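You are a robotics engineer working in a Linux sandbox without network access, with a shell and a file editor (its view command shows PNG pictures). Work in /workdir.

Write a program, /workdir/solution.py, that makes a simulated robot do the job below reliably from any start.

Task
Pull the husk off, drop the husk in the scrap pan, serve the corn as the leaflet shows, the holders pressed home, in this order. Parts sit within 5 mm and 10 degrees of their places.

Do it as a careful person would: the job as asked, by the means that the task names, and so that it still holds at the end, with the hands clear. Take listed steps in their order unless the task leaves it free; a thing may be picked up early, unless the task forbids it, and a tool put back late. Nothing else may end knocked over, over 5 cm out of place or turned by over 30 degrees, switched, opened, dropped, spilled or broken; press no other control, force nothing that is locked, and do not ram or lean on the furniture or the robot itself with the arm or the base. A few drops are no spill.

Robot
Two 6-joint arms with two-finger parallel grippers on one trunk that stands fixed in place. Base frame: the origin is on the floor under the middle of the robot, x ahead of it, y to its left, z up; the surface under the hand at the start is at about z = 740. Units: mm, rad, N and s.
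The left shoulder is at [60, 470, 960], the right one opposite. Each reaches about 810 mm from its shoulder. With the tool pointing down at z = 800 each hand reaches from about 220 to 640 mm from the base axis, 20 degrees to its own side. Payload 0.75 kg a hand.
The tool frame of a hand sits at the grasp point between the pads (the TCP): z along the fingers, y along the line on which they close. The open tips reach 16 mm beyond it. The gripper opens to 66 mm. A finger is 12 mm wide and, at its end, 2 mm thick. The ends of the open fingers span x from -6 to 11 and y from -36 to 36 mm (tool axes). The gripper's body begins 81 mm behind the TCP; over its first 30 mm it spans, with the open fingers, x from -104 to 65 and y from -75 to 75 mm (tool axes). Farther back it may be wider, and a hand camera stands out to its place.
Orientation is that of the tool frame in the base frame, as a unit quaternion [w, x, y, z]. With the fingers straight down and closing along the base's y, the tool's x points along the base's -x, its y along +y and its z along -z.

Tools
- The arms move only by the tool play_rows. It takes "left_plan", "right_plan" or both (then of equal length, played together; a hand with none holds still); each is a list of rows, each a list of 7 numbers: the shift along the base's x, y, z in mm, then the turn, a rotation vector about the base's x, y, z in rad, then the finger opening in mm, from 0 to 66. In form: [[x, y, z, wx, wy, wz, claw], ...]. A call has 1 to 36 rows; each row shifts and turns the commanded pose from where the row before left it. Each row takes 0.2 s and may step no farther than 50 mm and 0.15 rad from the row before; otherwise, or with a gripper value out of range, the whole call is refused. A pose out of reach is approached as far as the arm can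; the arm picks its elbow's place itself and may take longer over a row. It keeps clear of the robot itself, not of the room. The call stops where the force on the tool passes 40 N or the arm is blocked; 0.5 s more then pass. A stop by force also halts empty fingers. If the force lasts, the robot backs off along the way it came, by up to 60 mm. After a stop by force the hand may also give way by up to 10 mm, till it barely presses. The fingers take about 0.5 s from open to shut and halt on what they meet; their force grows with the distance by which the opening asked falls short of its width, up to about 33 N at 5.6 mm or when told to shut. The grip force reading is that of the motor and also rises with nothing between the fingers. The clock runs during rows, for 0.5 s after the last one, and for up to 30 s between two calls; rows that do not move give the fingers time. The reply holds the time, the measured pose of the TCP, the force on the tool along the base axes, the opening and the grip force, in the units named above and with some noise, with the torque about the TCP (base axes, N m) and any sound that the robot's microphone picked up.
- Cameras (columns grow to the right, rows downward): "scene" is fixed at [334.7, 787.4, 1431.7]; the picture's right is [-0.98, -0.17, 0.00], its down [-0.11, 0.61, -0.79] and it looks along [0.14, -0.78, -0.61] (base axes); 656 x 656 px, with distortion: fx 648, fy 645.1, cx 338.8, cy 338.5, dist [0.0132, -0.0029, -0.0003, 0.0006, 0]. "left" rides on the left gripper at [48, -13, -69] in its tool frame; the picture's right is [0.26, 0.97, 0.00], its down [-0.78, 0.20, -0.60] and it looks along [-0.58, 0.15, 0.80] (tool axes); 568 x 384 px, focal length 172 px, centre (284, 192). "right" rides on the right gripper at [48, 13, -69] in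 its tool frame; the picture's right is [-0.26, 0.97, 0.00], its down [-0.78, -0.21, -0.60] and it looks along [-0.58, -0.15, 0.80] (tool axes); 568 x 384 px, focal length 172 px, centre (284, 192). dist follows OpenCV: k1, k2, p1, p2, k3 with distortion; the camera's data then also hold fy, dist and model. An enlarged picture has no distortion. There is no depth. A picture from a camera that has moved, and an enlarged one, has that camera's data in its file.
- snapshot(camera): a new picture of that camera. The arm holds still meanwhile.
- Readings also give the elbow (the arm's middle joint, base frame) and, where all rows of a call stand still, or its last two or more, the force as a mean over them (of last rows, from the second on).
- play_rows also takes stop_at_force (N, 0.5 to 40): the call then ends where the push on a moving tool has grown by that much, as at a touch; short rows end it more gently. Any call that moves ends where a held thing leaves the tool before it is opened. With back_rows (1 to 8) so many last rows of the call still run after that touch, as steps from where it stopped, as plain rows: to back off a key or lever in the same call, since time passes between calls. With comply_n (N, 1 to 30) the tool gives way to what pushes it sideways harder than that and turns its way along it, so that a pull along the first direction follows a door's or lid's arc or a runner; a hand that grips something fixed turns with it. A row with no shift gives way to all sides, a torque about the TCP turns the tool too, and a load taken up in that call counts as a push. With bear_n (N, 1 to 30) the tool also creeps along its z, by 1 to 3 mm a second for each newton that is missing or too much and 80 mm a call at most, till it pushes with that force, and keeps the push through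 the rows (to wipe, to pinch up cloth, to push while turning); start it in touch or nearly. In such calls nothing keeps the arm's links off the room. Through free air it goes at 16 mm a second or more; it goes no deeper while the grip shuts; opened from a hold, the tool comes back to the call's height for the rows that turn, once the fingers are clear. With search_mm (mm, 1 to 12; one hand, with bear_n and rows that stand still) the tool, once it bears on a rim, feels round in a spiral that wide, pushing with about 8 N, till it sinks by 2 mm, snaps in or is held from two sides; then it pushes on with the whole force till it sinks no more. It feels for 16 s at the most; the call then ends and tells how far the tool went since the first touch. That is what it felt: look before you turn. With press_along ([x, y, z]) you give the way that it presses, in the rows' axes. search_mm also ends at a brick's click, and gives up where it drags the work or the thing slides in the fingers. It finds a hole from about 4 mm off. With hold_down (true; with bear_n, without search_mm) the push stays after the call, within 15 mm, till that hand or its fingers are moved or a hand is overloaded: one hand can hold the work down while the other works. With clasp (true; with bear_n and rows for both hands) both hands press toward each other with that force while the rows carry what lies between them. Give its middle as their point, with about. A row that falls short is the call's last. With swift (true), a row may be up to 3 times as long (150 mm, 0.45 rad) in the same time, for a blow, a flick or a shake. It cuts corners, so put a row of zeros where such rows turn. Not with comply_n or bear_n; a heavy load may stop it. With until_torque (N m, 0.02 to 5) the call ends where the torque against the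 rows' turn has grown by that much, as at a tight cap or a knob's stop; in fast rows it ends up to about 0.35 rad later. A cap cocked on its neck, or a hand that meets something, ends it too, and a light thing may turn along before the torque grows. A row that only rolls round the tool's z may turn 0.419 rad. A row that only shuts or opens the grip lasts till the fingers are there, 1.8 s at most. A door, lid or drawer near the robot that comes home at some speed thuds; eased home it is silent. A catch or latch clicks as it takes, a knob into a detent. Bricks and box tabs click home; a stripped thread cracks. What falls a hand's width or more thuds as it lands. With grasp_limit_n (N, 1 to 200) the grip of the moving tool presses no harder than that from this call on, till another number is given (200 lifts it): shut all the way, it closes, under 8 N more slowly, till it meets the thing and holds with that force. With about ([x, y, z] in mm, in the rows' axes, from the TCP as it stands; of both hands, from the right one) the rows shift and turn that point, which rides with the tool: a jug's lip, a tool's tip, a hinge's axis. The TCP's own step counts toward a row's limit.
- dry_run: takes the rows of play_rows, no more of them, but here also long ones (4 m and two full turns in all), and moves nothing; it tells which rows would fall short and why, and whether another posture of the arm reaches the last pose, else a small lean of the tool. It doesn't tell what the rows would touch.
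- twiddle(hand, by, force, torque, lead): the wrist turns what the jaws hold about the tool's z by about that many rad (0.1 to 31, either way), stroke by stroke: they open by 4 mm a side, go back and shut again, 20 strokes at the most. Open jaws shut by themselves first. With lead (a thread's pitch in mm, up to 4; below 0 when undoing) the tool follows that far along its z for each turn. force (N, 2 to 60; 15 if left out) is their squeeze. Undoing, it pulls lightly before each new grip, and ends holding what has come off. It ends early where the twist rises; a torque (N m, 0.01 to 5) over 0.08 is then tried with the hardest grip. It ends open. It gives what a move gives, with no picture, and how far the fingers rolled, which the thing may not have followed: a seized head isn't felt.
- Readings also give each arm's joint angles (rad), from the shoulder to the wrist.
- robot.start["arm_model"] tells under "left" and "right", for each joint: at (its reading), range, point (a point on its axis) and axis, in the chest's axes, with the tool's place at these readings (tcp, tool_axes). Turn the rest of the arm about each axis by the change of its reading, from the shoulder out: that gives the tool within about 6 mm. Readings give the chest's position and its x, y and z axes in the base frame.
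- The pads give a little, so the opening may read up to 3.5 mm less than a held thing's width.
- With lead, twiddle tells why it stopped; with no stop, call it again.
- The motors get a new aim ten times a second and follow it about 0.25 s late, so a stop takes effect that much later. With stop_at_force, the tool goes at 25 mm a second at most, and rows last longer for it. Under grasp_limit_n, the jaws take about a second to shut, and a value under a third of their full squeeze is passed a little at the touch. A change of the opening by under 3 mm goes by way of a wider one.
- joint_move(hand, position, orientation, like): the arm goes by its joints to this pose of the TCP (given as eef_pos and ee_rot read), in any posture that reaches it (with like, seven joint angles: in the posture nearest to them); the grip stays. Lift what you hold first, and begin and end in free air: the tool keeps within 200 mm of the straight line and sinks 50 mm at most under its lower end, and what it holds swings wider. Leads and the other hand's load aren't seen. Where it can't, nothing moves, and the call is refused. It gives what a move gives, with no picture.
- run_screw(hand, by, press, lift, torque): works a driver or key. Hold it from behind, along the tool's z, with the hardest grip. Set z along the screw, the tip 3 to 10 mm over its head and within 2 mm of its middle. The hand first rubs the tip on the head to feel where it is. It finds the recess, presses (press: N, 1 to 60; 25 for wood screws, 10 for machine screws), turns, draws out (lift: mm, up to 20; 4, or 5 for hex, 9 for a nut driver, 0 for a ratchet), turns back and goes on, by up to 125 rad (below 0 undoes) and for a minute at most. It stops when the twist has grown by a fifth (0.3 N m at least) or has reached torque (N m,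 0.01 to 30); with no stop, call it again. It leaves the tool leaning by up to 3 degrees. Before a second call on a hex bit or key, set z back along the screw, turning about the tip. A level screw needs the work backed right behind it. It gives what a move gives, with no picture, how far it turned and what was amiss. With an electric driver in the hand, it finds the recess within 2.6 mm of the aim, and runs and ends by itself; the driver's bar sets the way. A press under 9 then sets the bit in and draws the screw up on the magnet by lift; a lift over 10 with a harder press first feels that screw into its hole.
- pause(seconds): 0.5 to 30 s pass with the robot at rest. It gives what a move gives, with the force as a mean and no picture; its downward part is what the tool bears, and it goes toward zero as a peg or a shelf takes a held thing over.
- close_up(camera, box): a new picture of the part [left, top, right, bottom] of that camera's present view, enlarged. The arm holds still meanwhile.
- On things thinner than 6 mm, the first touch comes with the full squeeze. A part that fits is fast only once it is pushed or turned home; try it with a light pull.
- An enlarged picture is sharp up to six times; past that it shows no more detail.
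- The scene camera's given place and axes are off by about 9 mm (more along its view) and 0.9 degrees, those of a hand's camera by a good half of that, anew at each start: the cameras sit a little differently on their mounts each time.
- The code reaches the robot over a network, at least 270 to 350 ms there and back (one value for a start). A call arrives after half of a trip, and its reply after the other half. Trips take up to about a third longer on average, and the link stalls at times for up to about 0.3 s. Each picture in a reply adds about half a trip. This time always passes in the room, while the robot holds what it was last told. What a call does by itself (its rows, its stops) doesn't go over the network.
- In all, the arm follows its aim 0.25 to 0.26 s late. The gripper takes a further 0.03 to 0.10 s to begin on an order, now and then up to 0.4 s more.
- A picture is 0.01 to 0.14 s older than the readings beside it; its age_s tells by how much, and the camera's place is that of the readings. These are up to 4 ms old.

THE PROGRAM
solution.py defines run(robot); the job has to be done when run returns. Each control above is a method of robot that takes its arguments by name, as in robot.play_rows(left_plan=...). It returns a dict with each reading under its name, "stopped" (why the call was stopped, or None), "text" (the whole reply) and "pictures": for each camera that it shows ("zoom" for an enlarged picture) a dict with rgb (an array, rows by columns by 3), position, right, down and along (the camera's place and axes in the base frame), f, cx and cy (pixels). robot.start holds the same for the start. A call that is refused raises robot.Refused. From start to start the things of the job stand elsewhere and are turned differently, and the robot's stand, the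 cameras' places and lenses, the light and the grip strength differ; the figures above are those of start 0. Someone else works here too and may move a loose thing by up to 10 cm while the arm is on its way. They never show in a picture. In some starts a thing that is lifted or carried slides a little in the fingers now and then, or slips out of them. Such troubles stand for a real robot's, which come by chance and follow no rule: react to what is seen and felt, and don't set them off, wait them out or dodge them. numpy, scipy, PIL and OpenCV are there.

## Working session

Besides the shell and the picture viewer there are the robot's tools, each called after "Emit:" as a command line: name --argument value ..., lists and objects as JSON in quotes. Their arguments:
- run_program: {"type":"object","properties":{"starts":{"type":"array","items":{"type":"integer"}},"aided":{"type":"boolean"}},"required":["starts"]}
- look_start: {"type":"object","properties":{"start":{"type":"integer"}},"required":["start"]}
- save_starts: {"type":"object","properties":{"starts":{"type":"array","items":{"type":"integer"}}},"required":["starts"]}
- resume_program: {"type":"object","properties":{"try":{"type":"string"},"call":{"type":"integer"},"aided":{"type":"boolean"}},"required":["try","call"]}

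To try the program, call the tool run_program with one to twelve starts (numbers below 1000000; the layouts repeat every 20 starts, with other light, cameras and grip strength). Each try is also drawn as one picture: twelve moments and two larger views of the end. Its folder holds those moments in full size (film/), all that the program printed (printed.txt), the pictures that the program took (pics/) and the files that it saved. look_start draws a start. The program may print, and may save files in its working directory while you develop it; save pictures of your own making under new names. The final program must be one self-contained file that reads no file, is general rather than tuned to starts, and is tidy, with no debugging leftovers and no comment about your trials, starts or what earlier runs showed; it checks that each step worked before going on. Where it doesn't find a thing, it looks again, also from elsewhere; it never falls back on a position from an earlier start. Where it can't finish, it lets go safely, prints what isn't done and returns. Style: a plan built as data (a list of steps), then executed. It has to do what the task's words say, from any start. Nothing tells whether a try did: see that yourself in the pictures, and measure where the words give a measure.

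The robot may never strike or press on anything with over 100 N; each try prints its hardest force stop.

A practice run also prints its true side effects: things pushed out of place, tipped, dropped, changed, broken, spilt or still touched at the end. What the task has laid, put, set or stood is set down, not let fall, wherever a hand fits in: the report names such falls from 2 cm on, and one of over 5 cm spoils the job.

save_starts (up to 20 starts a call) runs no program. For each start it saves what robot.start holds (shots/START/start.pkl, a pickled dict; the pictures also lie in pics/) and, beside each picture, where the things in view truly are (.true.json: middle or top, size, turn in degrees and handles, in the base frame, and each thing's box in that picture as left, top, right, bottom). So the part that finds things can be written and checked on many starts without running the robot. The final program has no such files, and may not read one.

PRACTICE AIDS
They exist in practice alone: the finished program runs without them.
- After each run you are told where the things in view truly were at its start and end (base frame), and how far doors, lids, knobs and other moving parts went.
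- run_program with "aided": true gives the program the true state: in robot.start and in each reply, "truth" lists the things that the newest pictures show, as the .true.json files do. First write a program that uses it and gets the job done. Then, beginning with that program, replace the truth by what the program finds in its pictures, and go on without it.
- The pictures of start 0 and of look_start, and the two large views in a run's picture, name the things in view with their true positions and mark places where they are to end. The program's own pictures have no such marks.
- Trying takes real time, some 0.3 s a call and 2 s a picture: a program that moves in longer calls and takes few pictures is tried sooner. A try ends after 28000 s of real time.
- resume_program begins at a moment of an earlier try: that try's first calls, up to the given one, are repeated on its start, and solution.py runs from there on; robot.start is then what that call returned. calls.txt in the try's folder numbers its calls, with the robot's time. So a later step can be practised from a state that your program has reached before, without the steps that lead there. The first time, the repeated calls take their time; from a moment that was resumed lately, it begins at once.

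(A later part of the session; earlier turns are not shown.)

```bash
cd /workdir; ls; ls src dev; wc -l src/*.py; cat src/a_geom.py src/b_arm.py
```

```text
__pycache__
dev
pics
runs
shots
solution.py
src
start0
dev:
base0.py
dbg.py
e1.py
e2.py
e3.py
fit0.py
id1.py
id2.py
lib.py
m1.png
m2.png
mk.sh
mont.py
obs1.pkl
obs2.pkl
obs3.pkl
scenes0.png
scenes1.png
scenes2.png
scenes3.png
scenes4.png
t1.py
t10.py
t11.py
t12.py
t13.py
t14.py
t15.py
t16.py
t17.py
t18.py
t19.py
t2.py
t20.py
t21.py
t22.py
t23.py
t3.py
t4.py
t5.py
t6.py
t7.py
t8.py
t9.py
util.py
x1.py
x2.py
x3.py
x4.py
x5.py
x6.py
x7.py
x8.py
x9.py

src:
a_geom.py
b_arm.py
c_view.py
d_server.py
e_things.py
g_grips.py
m_survey.py
  144 src/a_geom.py
  244 src/b_arm.py
  224 src/c_view.py
  144 src/d_server.py
   57 src/e_things.py
   23 src/g_grips.py
   62 src/m_survey.py
  898 total
import cv2
import numpy as np
from scipy.optimize import least_squares
from scipy.spatial.transform import Rotation

DEG = np.pi / 180
TABLE = 740.0
UP = np.array([0.0, 0.0, 1.0])


class Trouble(Exception):
    """A step did not work out."""


# ---------------------------------------------------------------- geometry

def vec(*values):
    return np.array(values, float)


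def unit(v):
    return v / (np.linalg.norm(v, axis=-1, keepdims=True) + 1e-12)


def turn(w):
    return cv2.Rodrigues(np.asarray(w, float))[0]


def rot_y(a):
    c, s = np.cos(a), np.sin(a)
    return np.array([[c, 0, s], [0, 1, 0], [-s, 0, c]])


def rot_z(a):
    c, s = np.cos(a), np.sin(a)
    return np.array([[c, -s, 0], [s, c, 0], [0, 0, 1]])


def rotvec(R):
    return Rotation.from_matrix(R).as_rotvec()


def level(heading):
    """The level unit vector with this heading."""
    return vec(np.cos(heading), np.sin(heading), 0)


def heading_of(v):
    return np.arctan2(v[1], v[0])


def wrap(a):
    return (a + np.pi) % (2 * np.pi) - np.pi


class Pose:
    """A rigid frame: origin p, axes in the columns of R."""

    def __init__(self, p, R):
        self.p, self.R = np.asarray(p, float), R

    def __mul__(self, other):
        return Pose(self.p + self.R @ other.p, self.R @ other.R)

    def inverse(self):
        return Pose(-self.R.T @ self.p, self.R.T)

    def outer(self, points):
        return np.asarray(points) @ self.R.T + self.p

    def inner(self, points):
        return (np.asarray(points) - self.p) @ self.R

    def shifted(self, d):
        return Pose(self.p + d, self.R)

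    def nudged(self, x):
        """Shifted by x[:3] and turned about its own origin by x[3:6]."""
        return Pose(self.p + x[:3], turn(x[3:6]) @ self.R)

    def towards(self, other, t):
        return self.nudged(t * np.r_[other.p - self.p, rotvec(other.R @ self.R.T)])


def tool_axes(heading, lean, bank=0.0, camera_up=True):
    """Fingers lean from straight down toward a heading and are banked about that heading."""
    R = rot_z(heading) @ turn([bank, 0, 0]) @ rot_y(-lean) @ np.diag([1.0, -1.0, -1.0])
    return R if camera_up else R @ rot_z(np.pi)


# ---------------------------------------------------------------- arm model

SHOULDER = {"left": vec(60, 470, 960), "right": vec(60, -470, 960)}
MIRROR = {"left": vec(-1, 1, 1, -1, 1, -1), "right": np.ones(6)}
UPPER_ARM, FOREARM, HAND = vec(59.55, 0, 300), 300.0, 199.7
JOINT_LOW = vec(-3.05, -1.81, 0.035, -3.05, -1.83, -3.05)
JOINT_HIGH = vec(3.05, 1.22, 3.10, 3.05, 2.19, 3.05)


def arm_frames(side, q):
    """Elbow, wrist and the frames along the arm at joint angles q."""
    q = q * MIRROR[side]
    waist = rot_z(q[0])
    elbow = SHOULDER[side] + waist @ rot_y(q[1]) @ UPPER_ARM
    forearm = waist @ rot_y(q[1] + q[2]) @ rot_z(q[3])
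    wrist = elbow + forearm[:, 2] * FOREARM
    R = forearm @ rot_y(q[4]) @ rot_z(q[5])
    return waist, elbow, forearm, wrist, Pose(wrist + R[:, 2] * HAND, R)


def forward(side, q):
    return arm_frames(side, q)[-1]


def inverse(side, pose):
    """Joint angles for a tool pose (elbow up, wrist bent down), or None beyond the reach."""
    w = pose.p - pose.R[:, 2] * HAND - SHOULDER[side]
    d, upper = np.linalg.norm(w), np.linalg.norm(UPPER_ARM)
    if not 100 < d < upper + FOREARM:
        return None
    crank = np.arctan2(UPPER_ARM[0], UPPER_ARM[2])
    first = np.arctan2(np.hypot(w[0], w[1]), w[2]) - np.arccos(
        (upper ** 2 + d ** 2 - FOREARM ** 2) / (2 * upper * d))
    bend = np.pi - np.arccos((upper ** 2 + FOREARM ** 2 - d ** 2) / (2 * upper * FOREARM))
    M = (rot_z(heading_of(w)) @ rot_y(first + bend)).T @ pose.R
    return MIRROR[side] * vec(heading_of(w), first - crank, bend + crank, np.arctan2(M[1, 2], M[0, 2]),
                              np.arccos(np.clip(M[2, 2], -1, 1)), np.arctan2(M[2, 1], -M[2, 0]))


def joint_torques(side, q, force=None, at=None, load=0.0):
    """Torques (N m) on the joints from a force at a point, or else from gravity with a load (kg) in the hand."""
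    waist, elbow, forearm, wrist, tool = arm_frames(side, q)
    shoulder = SHOULDER[side]
    axes = np.array([UP, waist[:, 1], waist[:, 1], forearm[:, 2], forearm[:, 1], tool.R[:, 2]])
    pivots = np.array([shoulder, shoulder, elbow, wrist, wrist, wrist])
    if force is not None:
        pushes = [(force, at, 6)]
    else:
        masses = [(0.8, shoulder + 0.7 * (elbow - shoulder), 2), (0.75, elbow + 0.6 * (wrist - elbow), 3),
                  (0.95, tool.outer([-8, 0, -115]), 6), (load, tool.p, 6)]
        pushes = [(-9.81 * mass * UP, point, joints) for mass, point, joints in masses]
    torques = sum((np.cross(point - pivots, f) * axes).sum(1) * (np.arange(6) < joints)
                  for f, point, joints in pushes)
    return torques * MIRROR[side] / 1000


# ---------------------------------------------------------------- arm control

SAG = vec(0, 2.75, 2.0, 22, 22, 22) / 1000        # rad per N m of gravity
SLACK = vec(4.5, 3.5, 8, 3.2, 3.2, 3.2) / 1000    # rad by which a joint trails its command
SLACK_PER_TORQUE = vec(0, 1.23, 0, 0, 0, 0) / 1000
JOINT_READINGS = [0, 1, 3, 4, 5, 6]
HAND_CORNERS = np.array([(x, s * y, z) for s in (-1, 1) for x, y, z in
                         [(3, 36, 16), (65, 35, -78), (-102, 25, -96), (-111, 25, -117), (25, 75, -81),
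                          (-25, 75, -81), (45, 45, -210), (-45, 45, -210)]])
WRIST_OVER_TRUNK = ([150, 204, 205], [900, 866, 0])      # at these x, the robot keeps its wrists above these z
SAFE_Z = TABLE + 105      # nothing within reach on the table is as high


class Arm:
    """One arm: its calibration, its readings, and commands that allow for sag and friction."""

    def __init__(self, side, reply):
        self.side = side
        self.offset = np.zeros(6)      # true joint angles less their readings
        self.drift = np.zeros(6)       # what sag and friction do beyond their model
        self.way = np.zeros(6)         # the way in which each joint last moved
        self.load = 0.0
        self.cargo = np.zeros((0, 3))  # corners of what the hand holds, in its frame
        self.held = None               # the pose of what it holds, in its frame
        self.astray = True             # the robot's command is not known exactly
        self.read(reply)
        self.claw = min(66.0, self.width)
        self.command = self.reading.copy()
        self.lens = View(reply["pictures"][side])
        self.mount = self.given_mount = self.read_pose.inverse() * self.lens.pose

    def read(self, reply):
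        w, x, y, z = reply[self.side + "_ee_rot"]
        self.read_pose = Pose(reply[self.side + "_eef_pos"], Rotation.from_quat([x, y, z, w]).as_matrix())
        self.reading = np.array(reply[self.side + "_joint angles"])[JOINT_READINGS]
        self.refine(np.zeros(3), self.read_pose.p)
        self.width = reply[self.side + "_gripper_width"]
        self.force = np.array(reply[self.side + "_contact_force"])

    def refine(self, point, place):
        """Improves the coarse joint readings by the finer one of where a point of the tool is."""
        at = forward(self.side, self.reading).outer(point)
        J = 1000 * np.array([joint_torques(self.side, self.reading, way, at) for way in np.eye(3)])
        self.reading = self.reading + J.T @ np.linalg.solve(J @ J.T + 150 ** 2 * np.eye(3), place - at)

    @property
    def q(self):
        return self.reading + self.offset

    @property
    def pose(self):
        """Where the tool truly is."""
        return forward(self.side, self.q)

    def solve(self, pose, margin=0.05):
        """True joint angles for a pose, or None if it is not well within reach."""
        q = inverse(self.side, pose)
        if q is None or q[4] < 0.15 or q[2] < 0.3 + margin:
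            return None
        read = q - self.offset
        x, _, z = arm_frames(self.side, read)[3]
        if z < np.interp(x, *WRIST_OVER_TRUNK):
            return None
        return q if np.all(read > JOINT_LOW + margin) and np.all(read < JOINT_HIGH - margin) else None

    def line(self, *poses, start=None):
        """Joint path that takes the tool in straight lines through these poses."""
        path = [self.q if start is None else start]
        for pose in poses:
            first = forward(self.side, path[-1])
            span = np.linalg.norm(pose.p - first.p) / 12 + np.linalg.norm(rotvec(pose.R @ first.R.T)) / 0.06
            for t in np.linspace(0, 1, int(span) + 2)[1:]:
                q = inverse(self.side, first.towards(pose, t))
                if q is None or np.abs(q - path[-1]).max() > 1.0:
                    raise Trouble(f"the {self.side} hand cannot follow a line to {pose.p.round()}")
                path.append(q)
        return path

    def lowest(self, pose):
        return pose.outer(np.vstack([HAND_CORNERS, self.cargo]))[:, 2].min()

    def raised(self, pose, floor=SAFE_Z):
        """The pose lifted until the hand clears the floor, and drawn in if it must be."""
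        pose = pose.shifted(UP * max(0, floor - self.lowest(pose)))
        inward = unit((SHOULDER[self.side] - pose.p) * [1, 1, 0])
        for mm in range(0, 100, 4):
            if self.solve(pose.shifted(mm * inward), 0.02) is not None:
                return pose.shifted(mm * inward)
        raise Trouble(f"the {self.side} hand cannot pass over {pose.p.round()}")

    def route(self, pose, floor=SAFE_Z):
        """Joint path to a pose: straight up, over everything on the table, and straight down."""
        if self.solve(pose, 0.02) is None:
            raise Trouble(f"the {self.side} hand cannot reach {pose.p.round()}")
        path = self.line(self.raised(self.pose, floor))
        first, last = path[-1], inverse(self.side, self.raised(pose, floor))
        for q in np.linspace(first, last, int(np.abs(last - first).max() / 0.1) + 2)[1:]:
            path.append(inverse(self.side, self.raised(forward(self.side, q), floor)))
        return path + self.line(pose, start=last)[1:]

    def lag(self, q, way):
        """How far the command must lie beyond joint angles q while the joints move in these ways."""
        torque = joint_torques(self.side, q, load=self.load)
        return -SAG * torque + way * (SLACK + SLACK_PER_TORQUE * np.abs(torque))

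    def timed(self, path, speed):
        """Resamples a joint path into one point a row, easing in and out."""
        dense = [path[0]]
        for q in path[1:]:
            dense += list(np.linspace(dense[-1], q, int(np.abs(q - dense[-1]).max() / 0.05) + 2)[1:])
        poses = [forward(self.side, q) for q in dense]
        steps = [max(np.linalg.norm(b.p - a.p) / (speed / 5), np.linalg.norm(rotvec(b.R @ a.R.T)) / 0.115,
                     np.abs(qb - qa).max() / 0.16, 1e-6)
                 for a, b, qa, qb in zip(poses, poses[1:], dense, dense[1:])]
        rows = np.r_[0, np.cumsum(steps)]
        count = int(np.ceil(rows[-1] + 1.8))
        pace = np.minimum(np.minimum(0.55 * np.arange(1, count + 1), 0.3 * np.arange(count, 0, -1)), 1)
        return [np.array([np.interp(t, rows, column) for column in np.array(dense).T])
                for t in np.cumsum(pace) / pace.sum() * rows[-1]]

    def commands(self, points):
        """The commanded joint angles that make the arm pass through these true ones."""
        out = []
        for before, q in zip([self.q] + points, points):
            self.way = np.where(np.abs(q - before) > 2e-4, np.sign(q - before), self.way)
            out.append(q - self.offset + self.drift + self.lag(q, self.way))
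        return out

    def learn(self, before):
        """After a move through free air: notes what the model missed in the joints that have moved."""
        missed = self.command - self.reading - self.lag(self.q, self.way)
        moved = (self.q - before) * self.way > 0.001
        self.drift = np.clip(np.where(moved, 0.3 * self.drift + 0.7 * missed, self.drift), -0.03, 0.03)

    def rows(self, commands):
        """Rows for play_rows that lead from the present command through these."""
        out = []
        for q in commands:
            a, b = forward(self.side, self.command), forward(self.side, q)
            step = np.r_[b.p - a.p, rotvec(b.R @ a.R.T)]
            parts = int(max(np.linalg.norm(step[:3]) / 49, np.linalg.norm(step[3:]) / 0.148)) + 1
            out += [[*map(float, step / parts), float(self.claw)]] * parts
            self.command = q
        return out


class Rig:
    """The robot with both arms."""

    def __init__(self, robot):
        self.robot = robot
        self.left, self.right = Arm("left", robot.start), Arm("right", robot.start)
        self.arms = (self.left, self.right)

    def note(self, reply):
        for arm in self.arms:
            arm.read(reply)
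        self.reply = reply

    def sync(self, arm, q):
        """Moves by the joints to true angles q, after which the command is known exactly."""
        command = q - arm.offset + arm.lag(q, 0)
        pose = forward(arm.side, command)
        x, y, z, w = Rotation.from_matrix(pose.R).as_quat()
        self.note(self.robot.joint_move(hand=arm.side, position=pose.p.tolist(), orientation=[w, x, y, z],
                                        like=np.insert(command, 2, 0).tolist()))
        arm.command, arm.way, arm.astray = command, np.zeros(6), False

    def play(self, commands, hold=0):
        """Plays the commands of one or both arms together; hold adds rows that stand still."""
        plans = {arm: arm.rows(qs) for arm, qs in commands.items()}
        length = max(len(rows) for rows in plans.values()) + hold
        for arm, rows in plans.items():
            rows += [[0.0] * 6 + [float(arm.claw)]] * (length - len(rows))
        for first in range(0, length, 36):
            self.note(self.robot.play_rows(**{arm.side + "_plan": rows[first:first + 36]
                                              for arm, rows in plans.items()}))
            if self.reply["stopped"] or "out of reach" in self.reply["text"]:
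                for arm in plans:
                    arm.command, arm.astray = arm.reading + arm.drift + arm.lag(arm.q, 0), True
                raise Trouble(f"a move was cut short: {self.reply['stopped'] or 'out of reach'}")

    def follow(self, paths, speed=170, free=True):
        """Takes one or both arms along joint paths; free tells that they touch nothing."""
        before = {arm: arm.q for arm in paths}
        points = {arm: arm.timed(path, speed) for arm, path in paths.items()}
        self.play({arm: arm.commands(qs) for arm, qs in points.items()})
        for arm, qs in points.items():
            if free:
                arm.learn(qs[-4] if len(qs) > 6 else before[arm])

    def move(self, arm, *poses, speed=170, free=True):
        self.follow({arm: arm.line(*poses)}, speed, free)

    def go(self, arm, pose, speed=200):
        """Takes a hand to a pose by way of free air."""
        if arm.astray:
            self.move(arm, arm.raised(arm.pose), speed=100, free=False)
            self.sync(arm, arm.q)
        self.follow({arm: arm.route(pose)}, speed)

    def settle(self, arm, pose, within=1.2, tries=4):
        """Corrects what friction has left of the error to a pose."""
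        goal = inverse(arm.side, pose)
        for _ in range(tries):
            if np.linalg.norm(arm.pose.p - pose.p) < within and np.abs(goal - arm.q).max() < 0.015:
                break
            before, error = arm.q, goal - arm.q
            todo = np.abs(error) > vec(1, 1, 1.2, 2.5, 2.5, 5) / 1000
            way = np.where(todo, np.sign(error), arm.way)
            command = arm.command + todo * (error + arm.lag(goal, way) - arm.lag(goal, arm.way))
            arm.way = way
            self.play({arm: [arm.command + (command - arm.command) * t for t in (0.7, 1)]})
            arm.learn(before)

    def grip(self, arm, width):
        """Opens or shuts the fingers and returns the opening."""
        arm.claw = width
        self.play({arm: []}, hold=1)
        return arm.width

    def look(self, arm=None, box=None):
        """A picture from a hand's camera (with its true pose) or from the scene camera."""
        name = arm.side if arm else "scene"
        if box is None:
            picture = self.robot.snapshot(camera=name)["pictures"][name]
        else:
            picture = self.robot.close_up(camera=name, box=[int(b) for b in box])["pictures"]["zoom"]
        view = View(picture)
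        if arm:
            arm.refine(arm.given_mount.p, view.pose.p)
            view.arm, view.reading, view.width = arm, arm.reading, arm.width
            view.pose = arm.pose * arm.mount
        return view

    def look_closely(self, arm, points):
        """An enlarged picture of the place round these points."""
        pixels = arm.lens.pixel((arm.pose * arm.mount).inner(points))
        size = vec(arm.lens.breadth, arm.lens.height)
        half = size / 2 * np.clip((np.ptp(pixels, axis=0) / size).max(), 0.2, 1)
        middle = np.clip((pixels.min(0) + pixels.max(0)) / 2, half, size - half)
        return self.look(arm, np.r_[middle - half, middle + half])
```

```bash
cd /workdir; cat src/c_view.py src/d_server.py
```

```text
# ---------------------------------------------------------------- pictures

class View:
    """A picture with its camera. The camera's frame has x to the right, y down and z along the view."""

    def __init__(self, picture):
        self.rgb = np.ascontiguousarray(picture["rgb"])
        self.f, self.centre = picture["f"], vec(picture["cx"], picture["cy"])
        self.height, self.breadth = self.rgb.shape[:2]
        if "dist" in picture:
            lens = np.array([[self.f, 0, self.centre[0] - 0.5], [0, picture["fy"], self.centre[1] - 0.5], [0, 0, 1]])
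            ideal = lens.copy()
            ideal[1, 1] = self.f
            self.rgb = cv2.undistort(self.rgb, lens, np.array(picture["dist"], float), None, ideal)
        u, _, v = np.linalg.svd(np.stack([picture["right"], picture["down"], picture["along"]], 1))
        self.pose = Pose(picture["position"], u @ v)
        self.image = cv2.GaussianBlur(np.sqrt(self.rgb.astype(np.float32) / 255), (0, 0), 0.7)
        self.arm = None

    def pixel(self, points):
        """Where points given in the camera's frame are seen."""
        return self.centre + self.f * points[..., :2] / np.maximum(points[..., 2:], 1e-3)

    def project(self, points):
        return self.pixel(self.pose.inner(points))

    def ray(self, pixels):
        flat = (np.asarray(pixels, float) - self.centre) / self.f
        return np.concatenate([flat, np.ones(flat.shape[:-1] + (1,))], -1)

    def on_plane(self, pixels, z):
        """The points at height z that are seen in these pixels."""
        d = self.ray(pixels) @ self.pose.R.T
        return self.pose.p + d * (z - self.pose.p[2]) / np.minimum(d[..., 2:], -1e-3)

    def shows(self, pixels, margin=2):
        return np.all((pixels > margin) & (pixels < vec(self.breadth, self.height) - margin), -1)

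    def sample(self, image, pixels):
        at = (np.clip(pixels, -1e4, 1e4) - 0.5).astype(np.float32).reshape(len(pixels), -1, 2)
        values = cv2.remap(image, at[..., 0], at[..., 1], cv2.INTER_LINEAR, borderMode=cv2.BORDER_REPLICATE)
        return values.reshape(pixels.shape[:-1] + image.shape[2:])


def segment(a, b, count):
    """Edge samples (point, tangent) along a straight edge."""
    a, b = vec(*a), vec(*b)
    t = (np.arange(count)[:, None] + 0.5) / count
    return np.hstack([a + (b - a) * t, np.tile(unit(b - a), (count, 1))])


def circle(centre, radius, count):
    """Edge samples along a circle about the z axis."""
    a = np.arange(count) * 2 * np.pi / count
    return np.hstack([centre + radius * np.stack([np.cos(a), np.sin(a), 0 * a], 1),
                      np.stack([-np.sin(a), np.cos(a), 0 * a], 1)])


def turned_part(*profile):
    """Corner points of a convex round part, from (z, radius) pairs."""
    return np.vstack([circle(vec(0, 0, z), radius, 32)[:, :3] for z, radius in profile])


def silhouette(parts, camera, spacing, wanted=None):
    """Edge samples round the outline of a solid of convex parts, with the inside against their normals."""
    def flat(points):
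        points = camera.inner(points)
        return points[:, :2] / np.maximum(points[:, 2:], 1.0)

    rings = [part[cv2.convexHull(flat(part).astype(np.float32), returnPoints=False)[::-1, 0]] for part in parts]
    edges = []
    for ring in rings[:wanted]:
        steps = np.roll(ring, -1, 0) - ring
        way = np.r_[0, np.cumsum(np.linalg.norm(steps, axis=1))]
        at = np.arange(spacing / 2, way[-1], spacing)
        k = np.searchsorted(way, at) - 1
        points = ring[k] + unit(steps[k]) * (at - way[k])[:, None]
        free = np.ones(len(points), bool)
        for other in (flat(r) for r in rings if r is not ring):
            normals = unit(np.roll(other, -1, 0) - other)[:, ::-1] * [-1, 1]
            free &= (flat(points) @ normals.T - (other * normals).sum(1)).max(1) > 0.002
        edges.append(np.hstack([points, unit(steps[k])])[free])
    return np.vstack(edges)


def find_edges(view, edges, reach, response):
    """Looks across each edge sample (camera's frame) for the best edge within reach (pixels).

    Returns its pixel, the normal and its strength."""
    at = view.pixel(edges[:, :3])
    along = unit(view.pixel(edges[:, :3] + 0.5 * edges[:, 3:]) - at)
    normal = along[:, ::-1] * [-1, 1]
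    span = int(np.ceil(np.max(reach))) + 2
    steps = np.arange(-span, span + 1)
    across = at[:, None] + normal[:, None] * steps[:, None]
    profile = sum(view.sample(view.image, across + along[:, None] * t) for t in (-1.5, 0, 1.5)) / 3
    strength = response(profile) * view.shows(across[:, 1:-1])
    steps, reach = steps[1:-1], reach[:, None]
    peak = np.zeros(strength.shape, bool)
    peak[:, 1:-1] = (strength[:, 1:-1] >= strength[:, :-2]) & (strength[:, 1:-1] > strength[:, 2:])
    score = np.sqrt(np.maximum(strength, 0)) * peak * np.exp(-1.4 * (steps / reach) ** 2) * (np.abs(steps) <= reach)
    row, top = np.arange(len(edges)), np.clip(score.argmax(1), 1, len(steps) - 2)
    a, b, c = (strength[row, top + k] for k in (-1, 0, 1))
    shift = steps[top] + np.clip(0.5 * (a - c) / np.minimum(a - 2 * b + c, -1e-9), -0.5, 0.5)
    return at + normal * shift[:, None], normal, b * (score[row, top] > 0)


def colour_step(colour):
    """A response to edges that have this colour on their inner side."""
    def response(profile):
        c = colour(profile)
        return c[:, :-2] - c[:, 2:]
    return response


def gauss_newton(residuals, x):
    r = residuals(x)
    J = np.stack([(residuals(x + 1e-4 * e) - r) / 1e-4 for e in np.eye(len(x))], 1)
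    return x - np.linalg.lstsq(J, r, rcond=None)[0]


class EdgeFit:
    """Fits a thing to the edges in a picture.

    camera(x) is the camera's pose in the thing's frame; each x is a priori 0 give or take 1. Each feature is a
    pair: edges(camera) gives the samples that can be seen, and response rates the edges found across them.
    reaches are the search widths in mm, round by round. score counts the samples found, share is their part."""

    def __init__(self, view, camera, x, features, reaches, faint=0.015, noise=1.0):
        self.x = np.array(x, float)
        for mm in reaches:
            eye, found = camera(self.x), []
            for edges, response in features:
                samples = edges(eye)
                seen = np.hstack([eye.inner(samples[:, :3]), samples[:, 3:] @ eye.R])
                use = (seen[:, 2] > 15) & view.shows(view.pixel(seen[:, :3]), 3)
                if use.any():
                    reach = np.clip(mm * view.f / seen[use, 2], 2, 60)
                    found.append((samples[use, :3], reach, *find_edges(view, seen[use], reach, response)))
            if sum(len(f[0]) for f in found) < 6:
                self.share = self.score = 0.0
                return
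            self.points, reach, self.at, self.normal, strength = map(np.concatenate, zip(*found))
            trust = np.clip((strength - faint) / (3.3 * faint), 0, 1)
            for _ in range(3):
                weight = np.sqrt(trust) / (1 + (self.misses(view, camera(self.x)) / (0.3 * reach)) ** 2) / noise
                self.x = gauss_newton(lambda x: np.r_[weight * self.misses(view, camera(x)), x], self.x)
            miss = np.abs(self.misses(view, camera(self.x))) / reach
            self.good = (trust > 0.3) & (miss < 0.5)
            self.score = (trust * np.exp(-4 * miss ** 2)).sum()
            self.share = self.score / len(miss)

    def misses(self, view, eye):
        return ((view.pixel(eye.inner(self.points)) - self.at) * self.normal).sum(1)


def best(fits):
    return max(fits, key=lambda fit: fit.score, default=None)


# ---------------------------------------------------------------- the fingers in their own camera

TIP_Z, TIP_X = 16.0, (-2.4, 7.9)
GAP_PER_WIDTH = 1.037
FINGER_SECTIONS = np.array([(-58, -24, 29, 30), (-40, -22, 29, 28), (-32, -19, 17.5, 24), (TIP_Z, *TIP_X, 1.8)])


def finger_edges(width):
    edges = []
    for s in (-1, 1):
        y = s * width / 2 * GAP_PER_WIDTH
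        back, front = vec(TIP_X[0], y, TIP_Z), vec(TIP_X[1], y + s * 1.74, TIP_Z)
        edges += [segment(back, (TIP_X[1], y, TIP_Z), 8),
                  segment(front, front + 22 * vec(0.199, s * 0.444, -1), 14),
                  segment(back, back + 22 * vec(-0.346, s * 0.094, -1), 14)]
    return np.vstack(edges)


def behind_fingers(view, points, grow=1.0):
    """Tells which points (camera's frame) the camera's own fingers hide."""
    eye, points = view.arm.mount.p, view.arm.mount.outer(points)
    z = np.r_[np.arange(-57, TIP_Z, 1.5), TIP_Z + grow]
    t = (z - eye[2]) / np.maximum(points[:, 2:] - eye[2], 1e-3)
    x, y = (eye[k] + t * (points[:, k, None] - eye[k]) for k in (0, 1))
    back, front, thick = (np.interp(z, FINGER_SECTIONS[:, 0], FINGER_SECTIONS[:, k]) for k in (1, 2, 3))
    y = np.abs(y) - view.width / 2 * GAP_PER_WIDTH
    return np.any((t > 0) & (t < 1.03) & (x > back - grow) & (x < front + grow) & (y > -grow) & (y < thick + grow), 1)


def unhidden(view, edges):
    """Wraps edges(camera) so that it leaves out what the fingers hide."""
    def visible(eye):
        samples = edges(eye)
        return samples[~behind_fingers(view, eye.inner(samples[:, :3]))]
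    return visible


def finger_mask(view):
    """Pixels in which the fingers hide the table."""
    rows, columns = np.indices((view.height // 4, view.breadth // 4))
    rays = view.ray(4 * np.stack([columns, rows], -1).reshape(-1, 2) + 2)
    hidden = behind_fingers(view, 500 * rays).reshape(rows.shape).astype(np.uint8)
    return cv2.resize(hidden, (view.breadth, view.height), interpolation=cv2.INTER_NEAREST) > 0


def calibrate_mount(view):
    """Finds where the camera sits from its picture of the open fingers before the server."""
    given, edges = view.arm.mount, finger_edges(view.width)
    spread = vec(8, 8, 10, 0.004, 0.004, 0.008)
    blue = cv2.GaussianBlur(view.image[..., 2], (0, 0), 2.5)
    slope = np.hypot(cv2.Sobel(blue, -1, 1, 0), cv2.Sobel(blue, -1, 0, 1)) * (cv2.erode(blue, np.ones((11, 11))) < 0.6)
    grid = np.stack(np.meshgrid(*[np.arange(-n, n + 1, 1.5) for n in (18, 15, 27)]), -1).reshape(-1, 3)
    pixels = view.pixel(given.inner(edges[None, :, :3] - grid[:, None]))
    scores = np.sqrt(view.sample(slope, pixels) * view.shows(pixels)).mean(1)

    def response(profile):
        b = profile[..., 2]
        return np.abs(b[:, 2:] - b[:, :-2]) * (np.minimum(b[:, 2:], b[:, :-2]) < 0.65)

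    fit = best(EdgeFit(view, lambda x: given.nudged(x * spread), np.r_[grid[i], 0, 0, 0] / spread,
                       [(lambda eye: edges, response)], (3, 1.5, 0.7, 0.5), 0.03) for i in np.argsort(-scores)[:4])
    return given.nudged(fit.x * spread) if fit.score > 0.6 * len(edges) else None


# ---------------------------------------------------------------- the server
# Its frame lies on the table under its middle; x points to the ring and y along the grooves.

GROOVES = -127.0 + 65 * np.arange(4)
GROOVE_TOP, GROOVE_FLOOR, GROOVE_END = 22.35, 10.8, 85.1      # half widths and half length
PLATE_Z, LIP_Z, RIB_Z = 8.2, 13.0, 18.0
PLATE_X, PLATE_Y, RIBS_END = 162.0, 91.7, 103.4
RING_X, RING_IN, RING_OUT, RING_Z = 134.2, 23.7, 27.8, 15.3


def server_edges():
    tops = np.r_[-PLATE_X, (GROOVES[:, None] + [-GROOVE_TOP, GROOVE_TOP]).ravel(), RIBS_END]
    at_lip = np.interp(LIP_Z, [PLATE_Z, RIB_Z], [GROOVE_FLOOR, GROOVE_TOP])
    edges = [segment((x, -83, RIB_Z), (x, 83, RIB_Z), 24) for x in tops]
    edges += [circle(vec(RING_X, 0, RING_Z), radius, 24) for radius in (RING_IN, RING_OUT)]
    for s in (-1, 1):
        end, side = s * GROOVE_END, s * PLATE_Y
        for x in GROOVES:
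            edges += [segment((x + s * GROOVE_FLOOR, -81, PLATE_Z), (x + s * GROOVE_FLOOR, 81, PLATE_Z), 24),
                      segment((x - GROOVE_FLOOR, end, LIP_Z), (x + GROOVE_FLOOR, end, LIP_Z), 5)]
            edges += [segment((x + t * GROOVE_TOP, end, RIB_Z), (x + t * at_lip, end, LIP_Z), 2) for t in (-1, 1)]
        edges += [segment((a + 1, end, RIB_Z), (b - 1, end, RIB_Z), 5) for a, b in tops.reshape(-1, 2)]
        edges += [segment((6 - PLATE_X, side, LIP_Z), (RIBS_END - 2, side, LIP_Z), 40),
                  segment((14 - PLATE_X, side, 0.5), (PLATE_X - 32, side, 0.5), 40),
                  segment((RIBS_END + 3, side, PLATE_Z), (PLATE_X - 32, side, PLATE_Z), 5),
                  segment((PLATE_X, s * 30, PLATE_Z), (PLATE_X, s * 60, PLATE_Z), 6)]
    return np.vstack(edges)


SERVER_EDGES = server_edges()


def server_height(x, y):
    off_groove = np.abs(x - GROOVES[np.clip(np.round((x - GROOVES[0]) / 65), 0, 3).astype(int)])
    plate = (np.abs(x) < PLATE_X) & (np.abs(y) < PLATE_Y)
    ribbed = plate & (x < RIBS_END)
    ribs = np.interp(off_groove, [GROOVE_FLOOR, GROOVE_TOP], [PLATE_Z, RIB_Z])
    height = np.where(ribbed, np.where(np.abs(y) < GROOVE_END, ribs, LIP_Z), plate * PLATE_Z)
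    r = np.hypot(x - RING_X, y)
    return np.where((r > RING_IN) & (r < RING_OUT), RING_Z, height)


def visible_server_edges(eye):
    points = SERVER_EDGES[:, :3]
    sight = points[:, None] + unit(eye.p - points)[:, None] * np.arange(1.5, 30, 1.5)[:, None]
    return SERVER_EDGES[np.all(sight[..., 2] > server_height(sight[..., 0], sight[..., 1]) - 0.01, 1)]


def blueness(c):
    return (c[..., 2] - c[..., 0]) / (c.sum(-1) + 0.3)


def server_response(profile):
    """Colour steps with the server's blue on one side, and no finger on the other."""
    wide = np.pad(profile, ((0, 0), (1, 1), (0, 0)), "edge")
    blue = blueness(wide)
    finger = (wide.mean(-1) < 0.5) & (np.abs(blue) < 0.035)
    fitting = (np.maximum(blue[:, :-4], blue[:, 4:]) > 0.02) & ~finger[:, :-4] & ~finger[:, 4:]
    return np.linalg.norm(profile[:, 2:] - profile[:, :-2], axis=-1) * fitting


def server_outline(view):
    """Rays (camera's frame) to where the server's blue borders on the table."""
    blue = blueness(view.image)
    mask = cv2.morphologyEx(((blue > 0) & ~finger_mask(view)).astype(np.uint8), cv2.MORPH_OPEN, np.ones((3, 3)))
    rows, columns = np.indices(mask.shape)
    ground = view.on_plane(np.stack([columns, rows], -1) + 0.5, TABLE + 10)
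    mask &= (np.abs(ground[..., 0] - 450) < 270) & (np.abs(ground[..., 1]) < 450)
    labels = cv2.connectedComponents(mask)[1]
    deep_blue = np.bincount(labels.ravel(), ((blue > 0.05) * mask).ravel())
    mask = (deep_blue > max(60, 0.2 * deep_blue.max()))[labels].astype(np.uint8)
    wood = cv2.dilate((blue < -0.055).astype(np.uint8), np.ones((7, 7)))
    border = (mask - cv2.erode(mask, np.ones((3, 3)))) & wood
    return view.ray(np.argwhere(border)[::2, ::-1] + 0.5), ground[mask > 0]


def match_outline(rays, camera, x):
    """Adjusts x until the rays from camera(x) meet the server's outline."""
    def residuals(x):
        eye = camera(x)
        d = rays @ eye.R.T
        points = eye.p + d * ((PLATE_Z - eye.p[2]) / np.minimum(d[:, 2], -0.05))[:, None]
        radius = np.where(points[:, 0] > 0, 30, 5)
        out = np.abs(points[:, :2]) - [PLATE_X, PLATE_Y] + radius[:, None]
        return np.r_[(np.linalg.norm(np.maximum(out, 0), axis=1) + np.minimum(out.max(1), 0) - radius) / 3, 3 * x]

    for scale in (6, 2, 1):
        x = least_squares(residuals, x, loss="cauchy", f_scale=scale, max_nfev=30).x
    return x


def planar(x, y, yaw):
    return Pose(vec(x, y, TABLE), rot_z(yaw))


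def seek_server(view, guess=None, doubt=1.0):
    """Finds the server in a picture whose camera's pose is in some doubt. Returns the fit, or None."""
    rays, ground = server_outline(view)
    if len(rays) < 40:
        return None
    if guess is None:
        hull = cv2.convexHull(ground[:, :2].astype(np.float32))
        (x, y), (a, b), angle = cv2.minAreaRect(hull)
        yaw = (angle + (0 if a > b else 90) + 90) % 180 - 90
        guess = planar(x, y, yaw * DEG)
    spread = np.r_[40, 40, 0.2, doubt * vec(10, 10, 10, 0.05, 0.05, 0.05)]

    def camera(x):
        x = x * spread
        return (guess * Pose(vec(x[0], x[1], 0), rot_z(x[2]))).inverse() * view.pose.nudged(x[3:])

    x = match_outline(rays, camera, np.zeros(9))
    trials = [x + vec(dx, 0, 0, 0, 0, dz, 0, 0, 0) / spread for dx in (0, -7, 7) for dz in (0, -6 * doubt, 6 * doubt)]
    features = [(unhidden(view, visible_server_edges), server_response)]
    rough = best(EdgeFit(view, camera, x, features, (5, 3, 2)) for x in trials)
    fit = EdgeFit(view, camera, rough.x, features, (2, 1.2))
    fit.server = guess * Pose(vec(*(fit.x * spread)[:2], 0), rot_z(fit.x[2] * spread[2]))
    return fit if fit.share > 0.4 and fit.score > 100 else None


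def adjust_arms(sightings, server):
    """The joint offsets, mount errors and server's pose that agree with all (view, fit) sightings of it.

    Also returns by how many pixels each sighting is missed."""
    arms = list(dict.fromkeys(view.arm for view, _ in sightings))
    spread = np.r_[vec(1.2, 1.2, 1.2, 2.5, 2.5, 2.5) * DEG, 0.7, 0.7, 0.7, 0.003, 0.003, 0.005]

    def unpack(x):
        return (server * Pose(vec(50 * x[0], 50 * x[1], 0), rot_z(0.2 * x[2])),
                {arm: x[3 + 12 * i:15 + 12 * i] * spread for i, arm in enumerate(arms)})

    def misses(x):
        place, errors = unpack(x)
        for view, fit in sightings:
            arm, error = view.arm, errors[view.arm]
            camera = place.inverse() * forward(arm.side, view.reading + error[:6]) * arm.mount.nudged(error[6:])
            yield fit.misses(view, camera)[fit.good]

    x = np.zeros(3 + 12 * len(arms))
    for _ in range(5):
        x = gauss_newton(lambda x: np.concatenate([3 * x, *misses(x)]), x)
    return *unpack(x), np.array([np.sqrt(np.mean(miss ** 2)) for miss in misses(x)])
```

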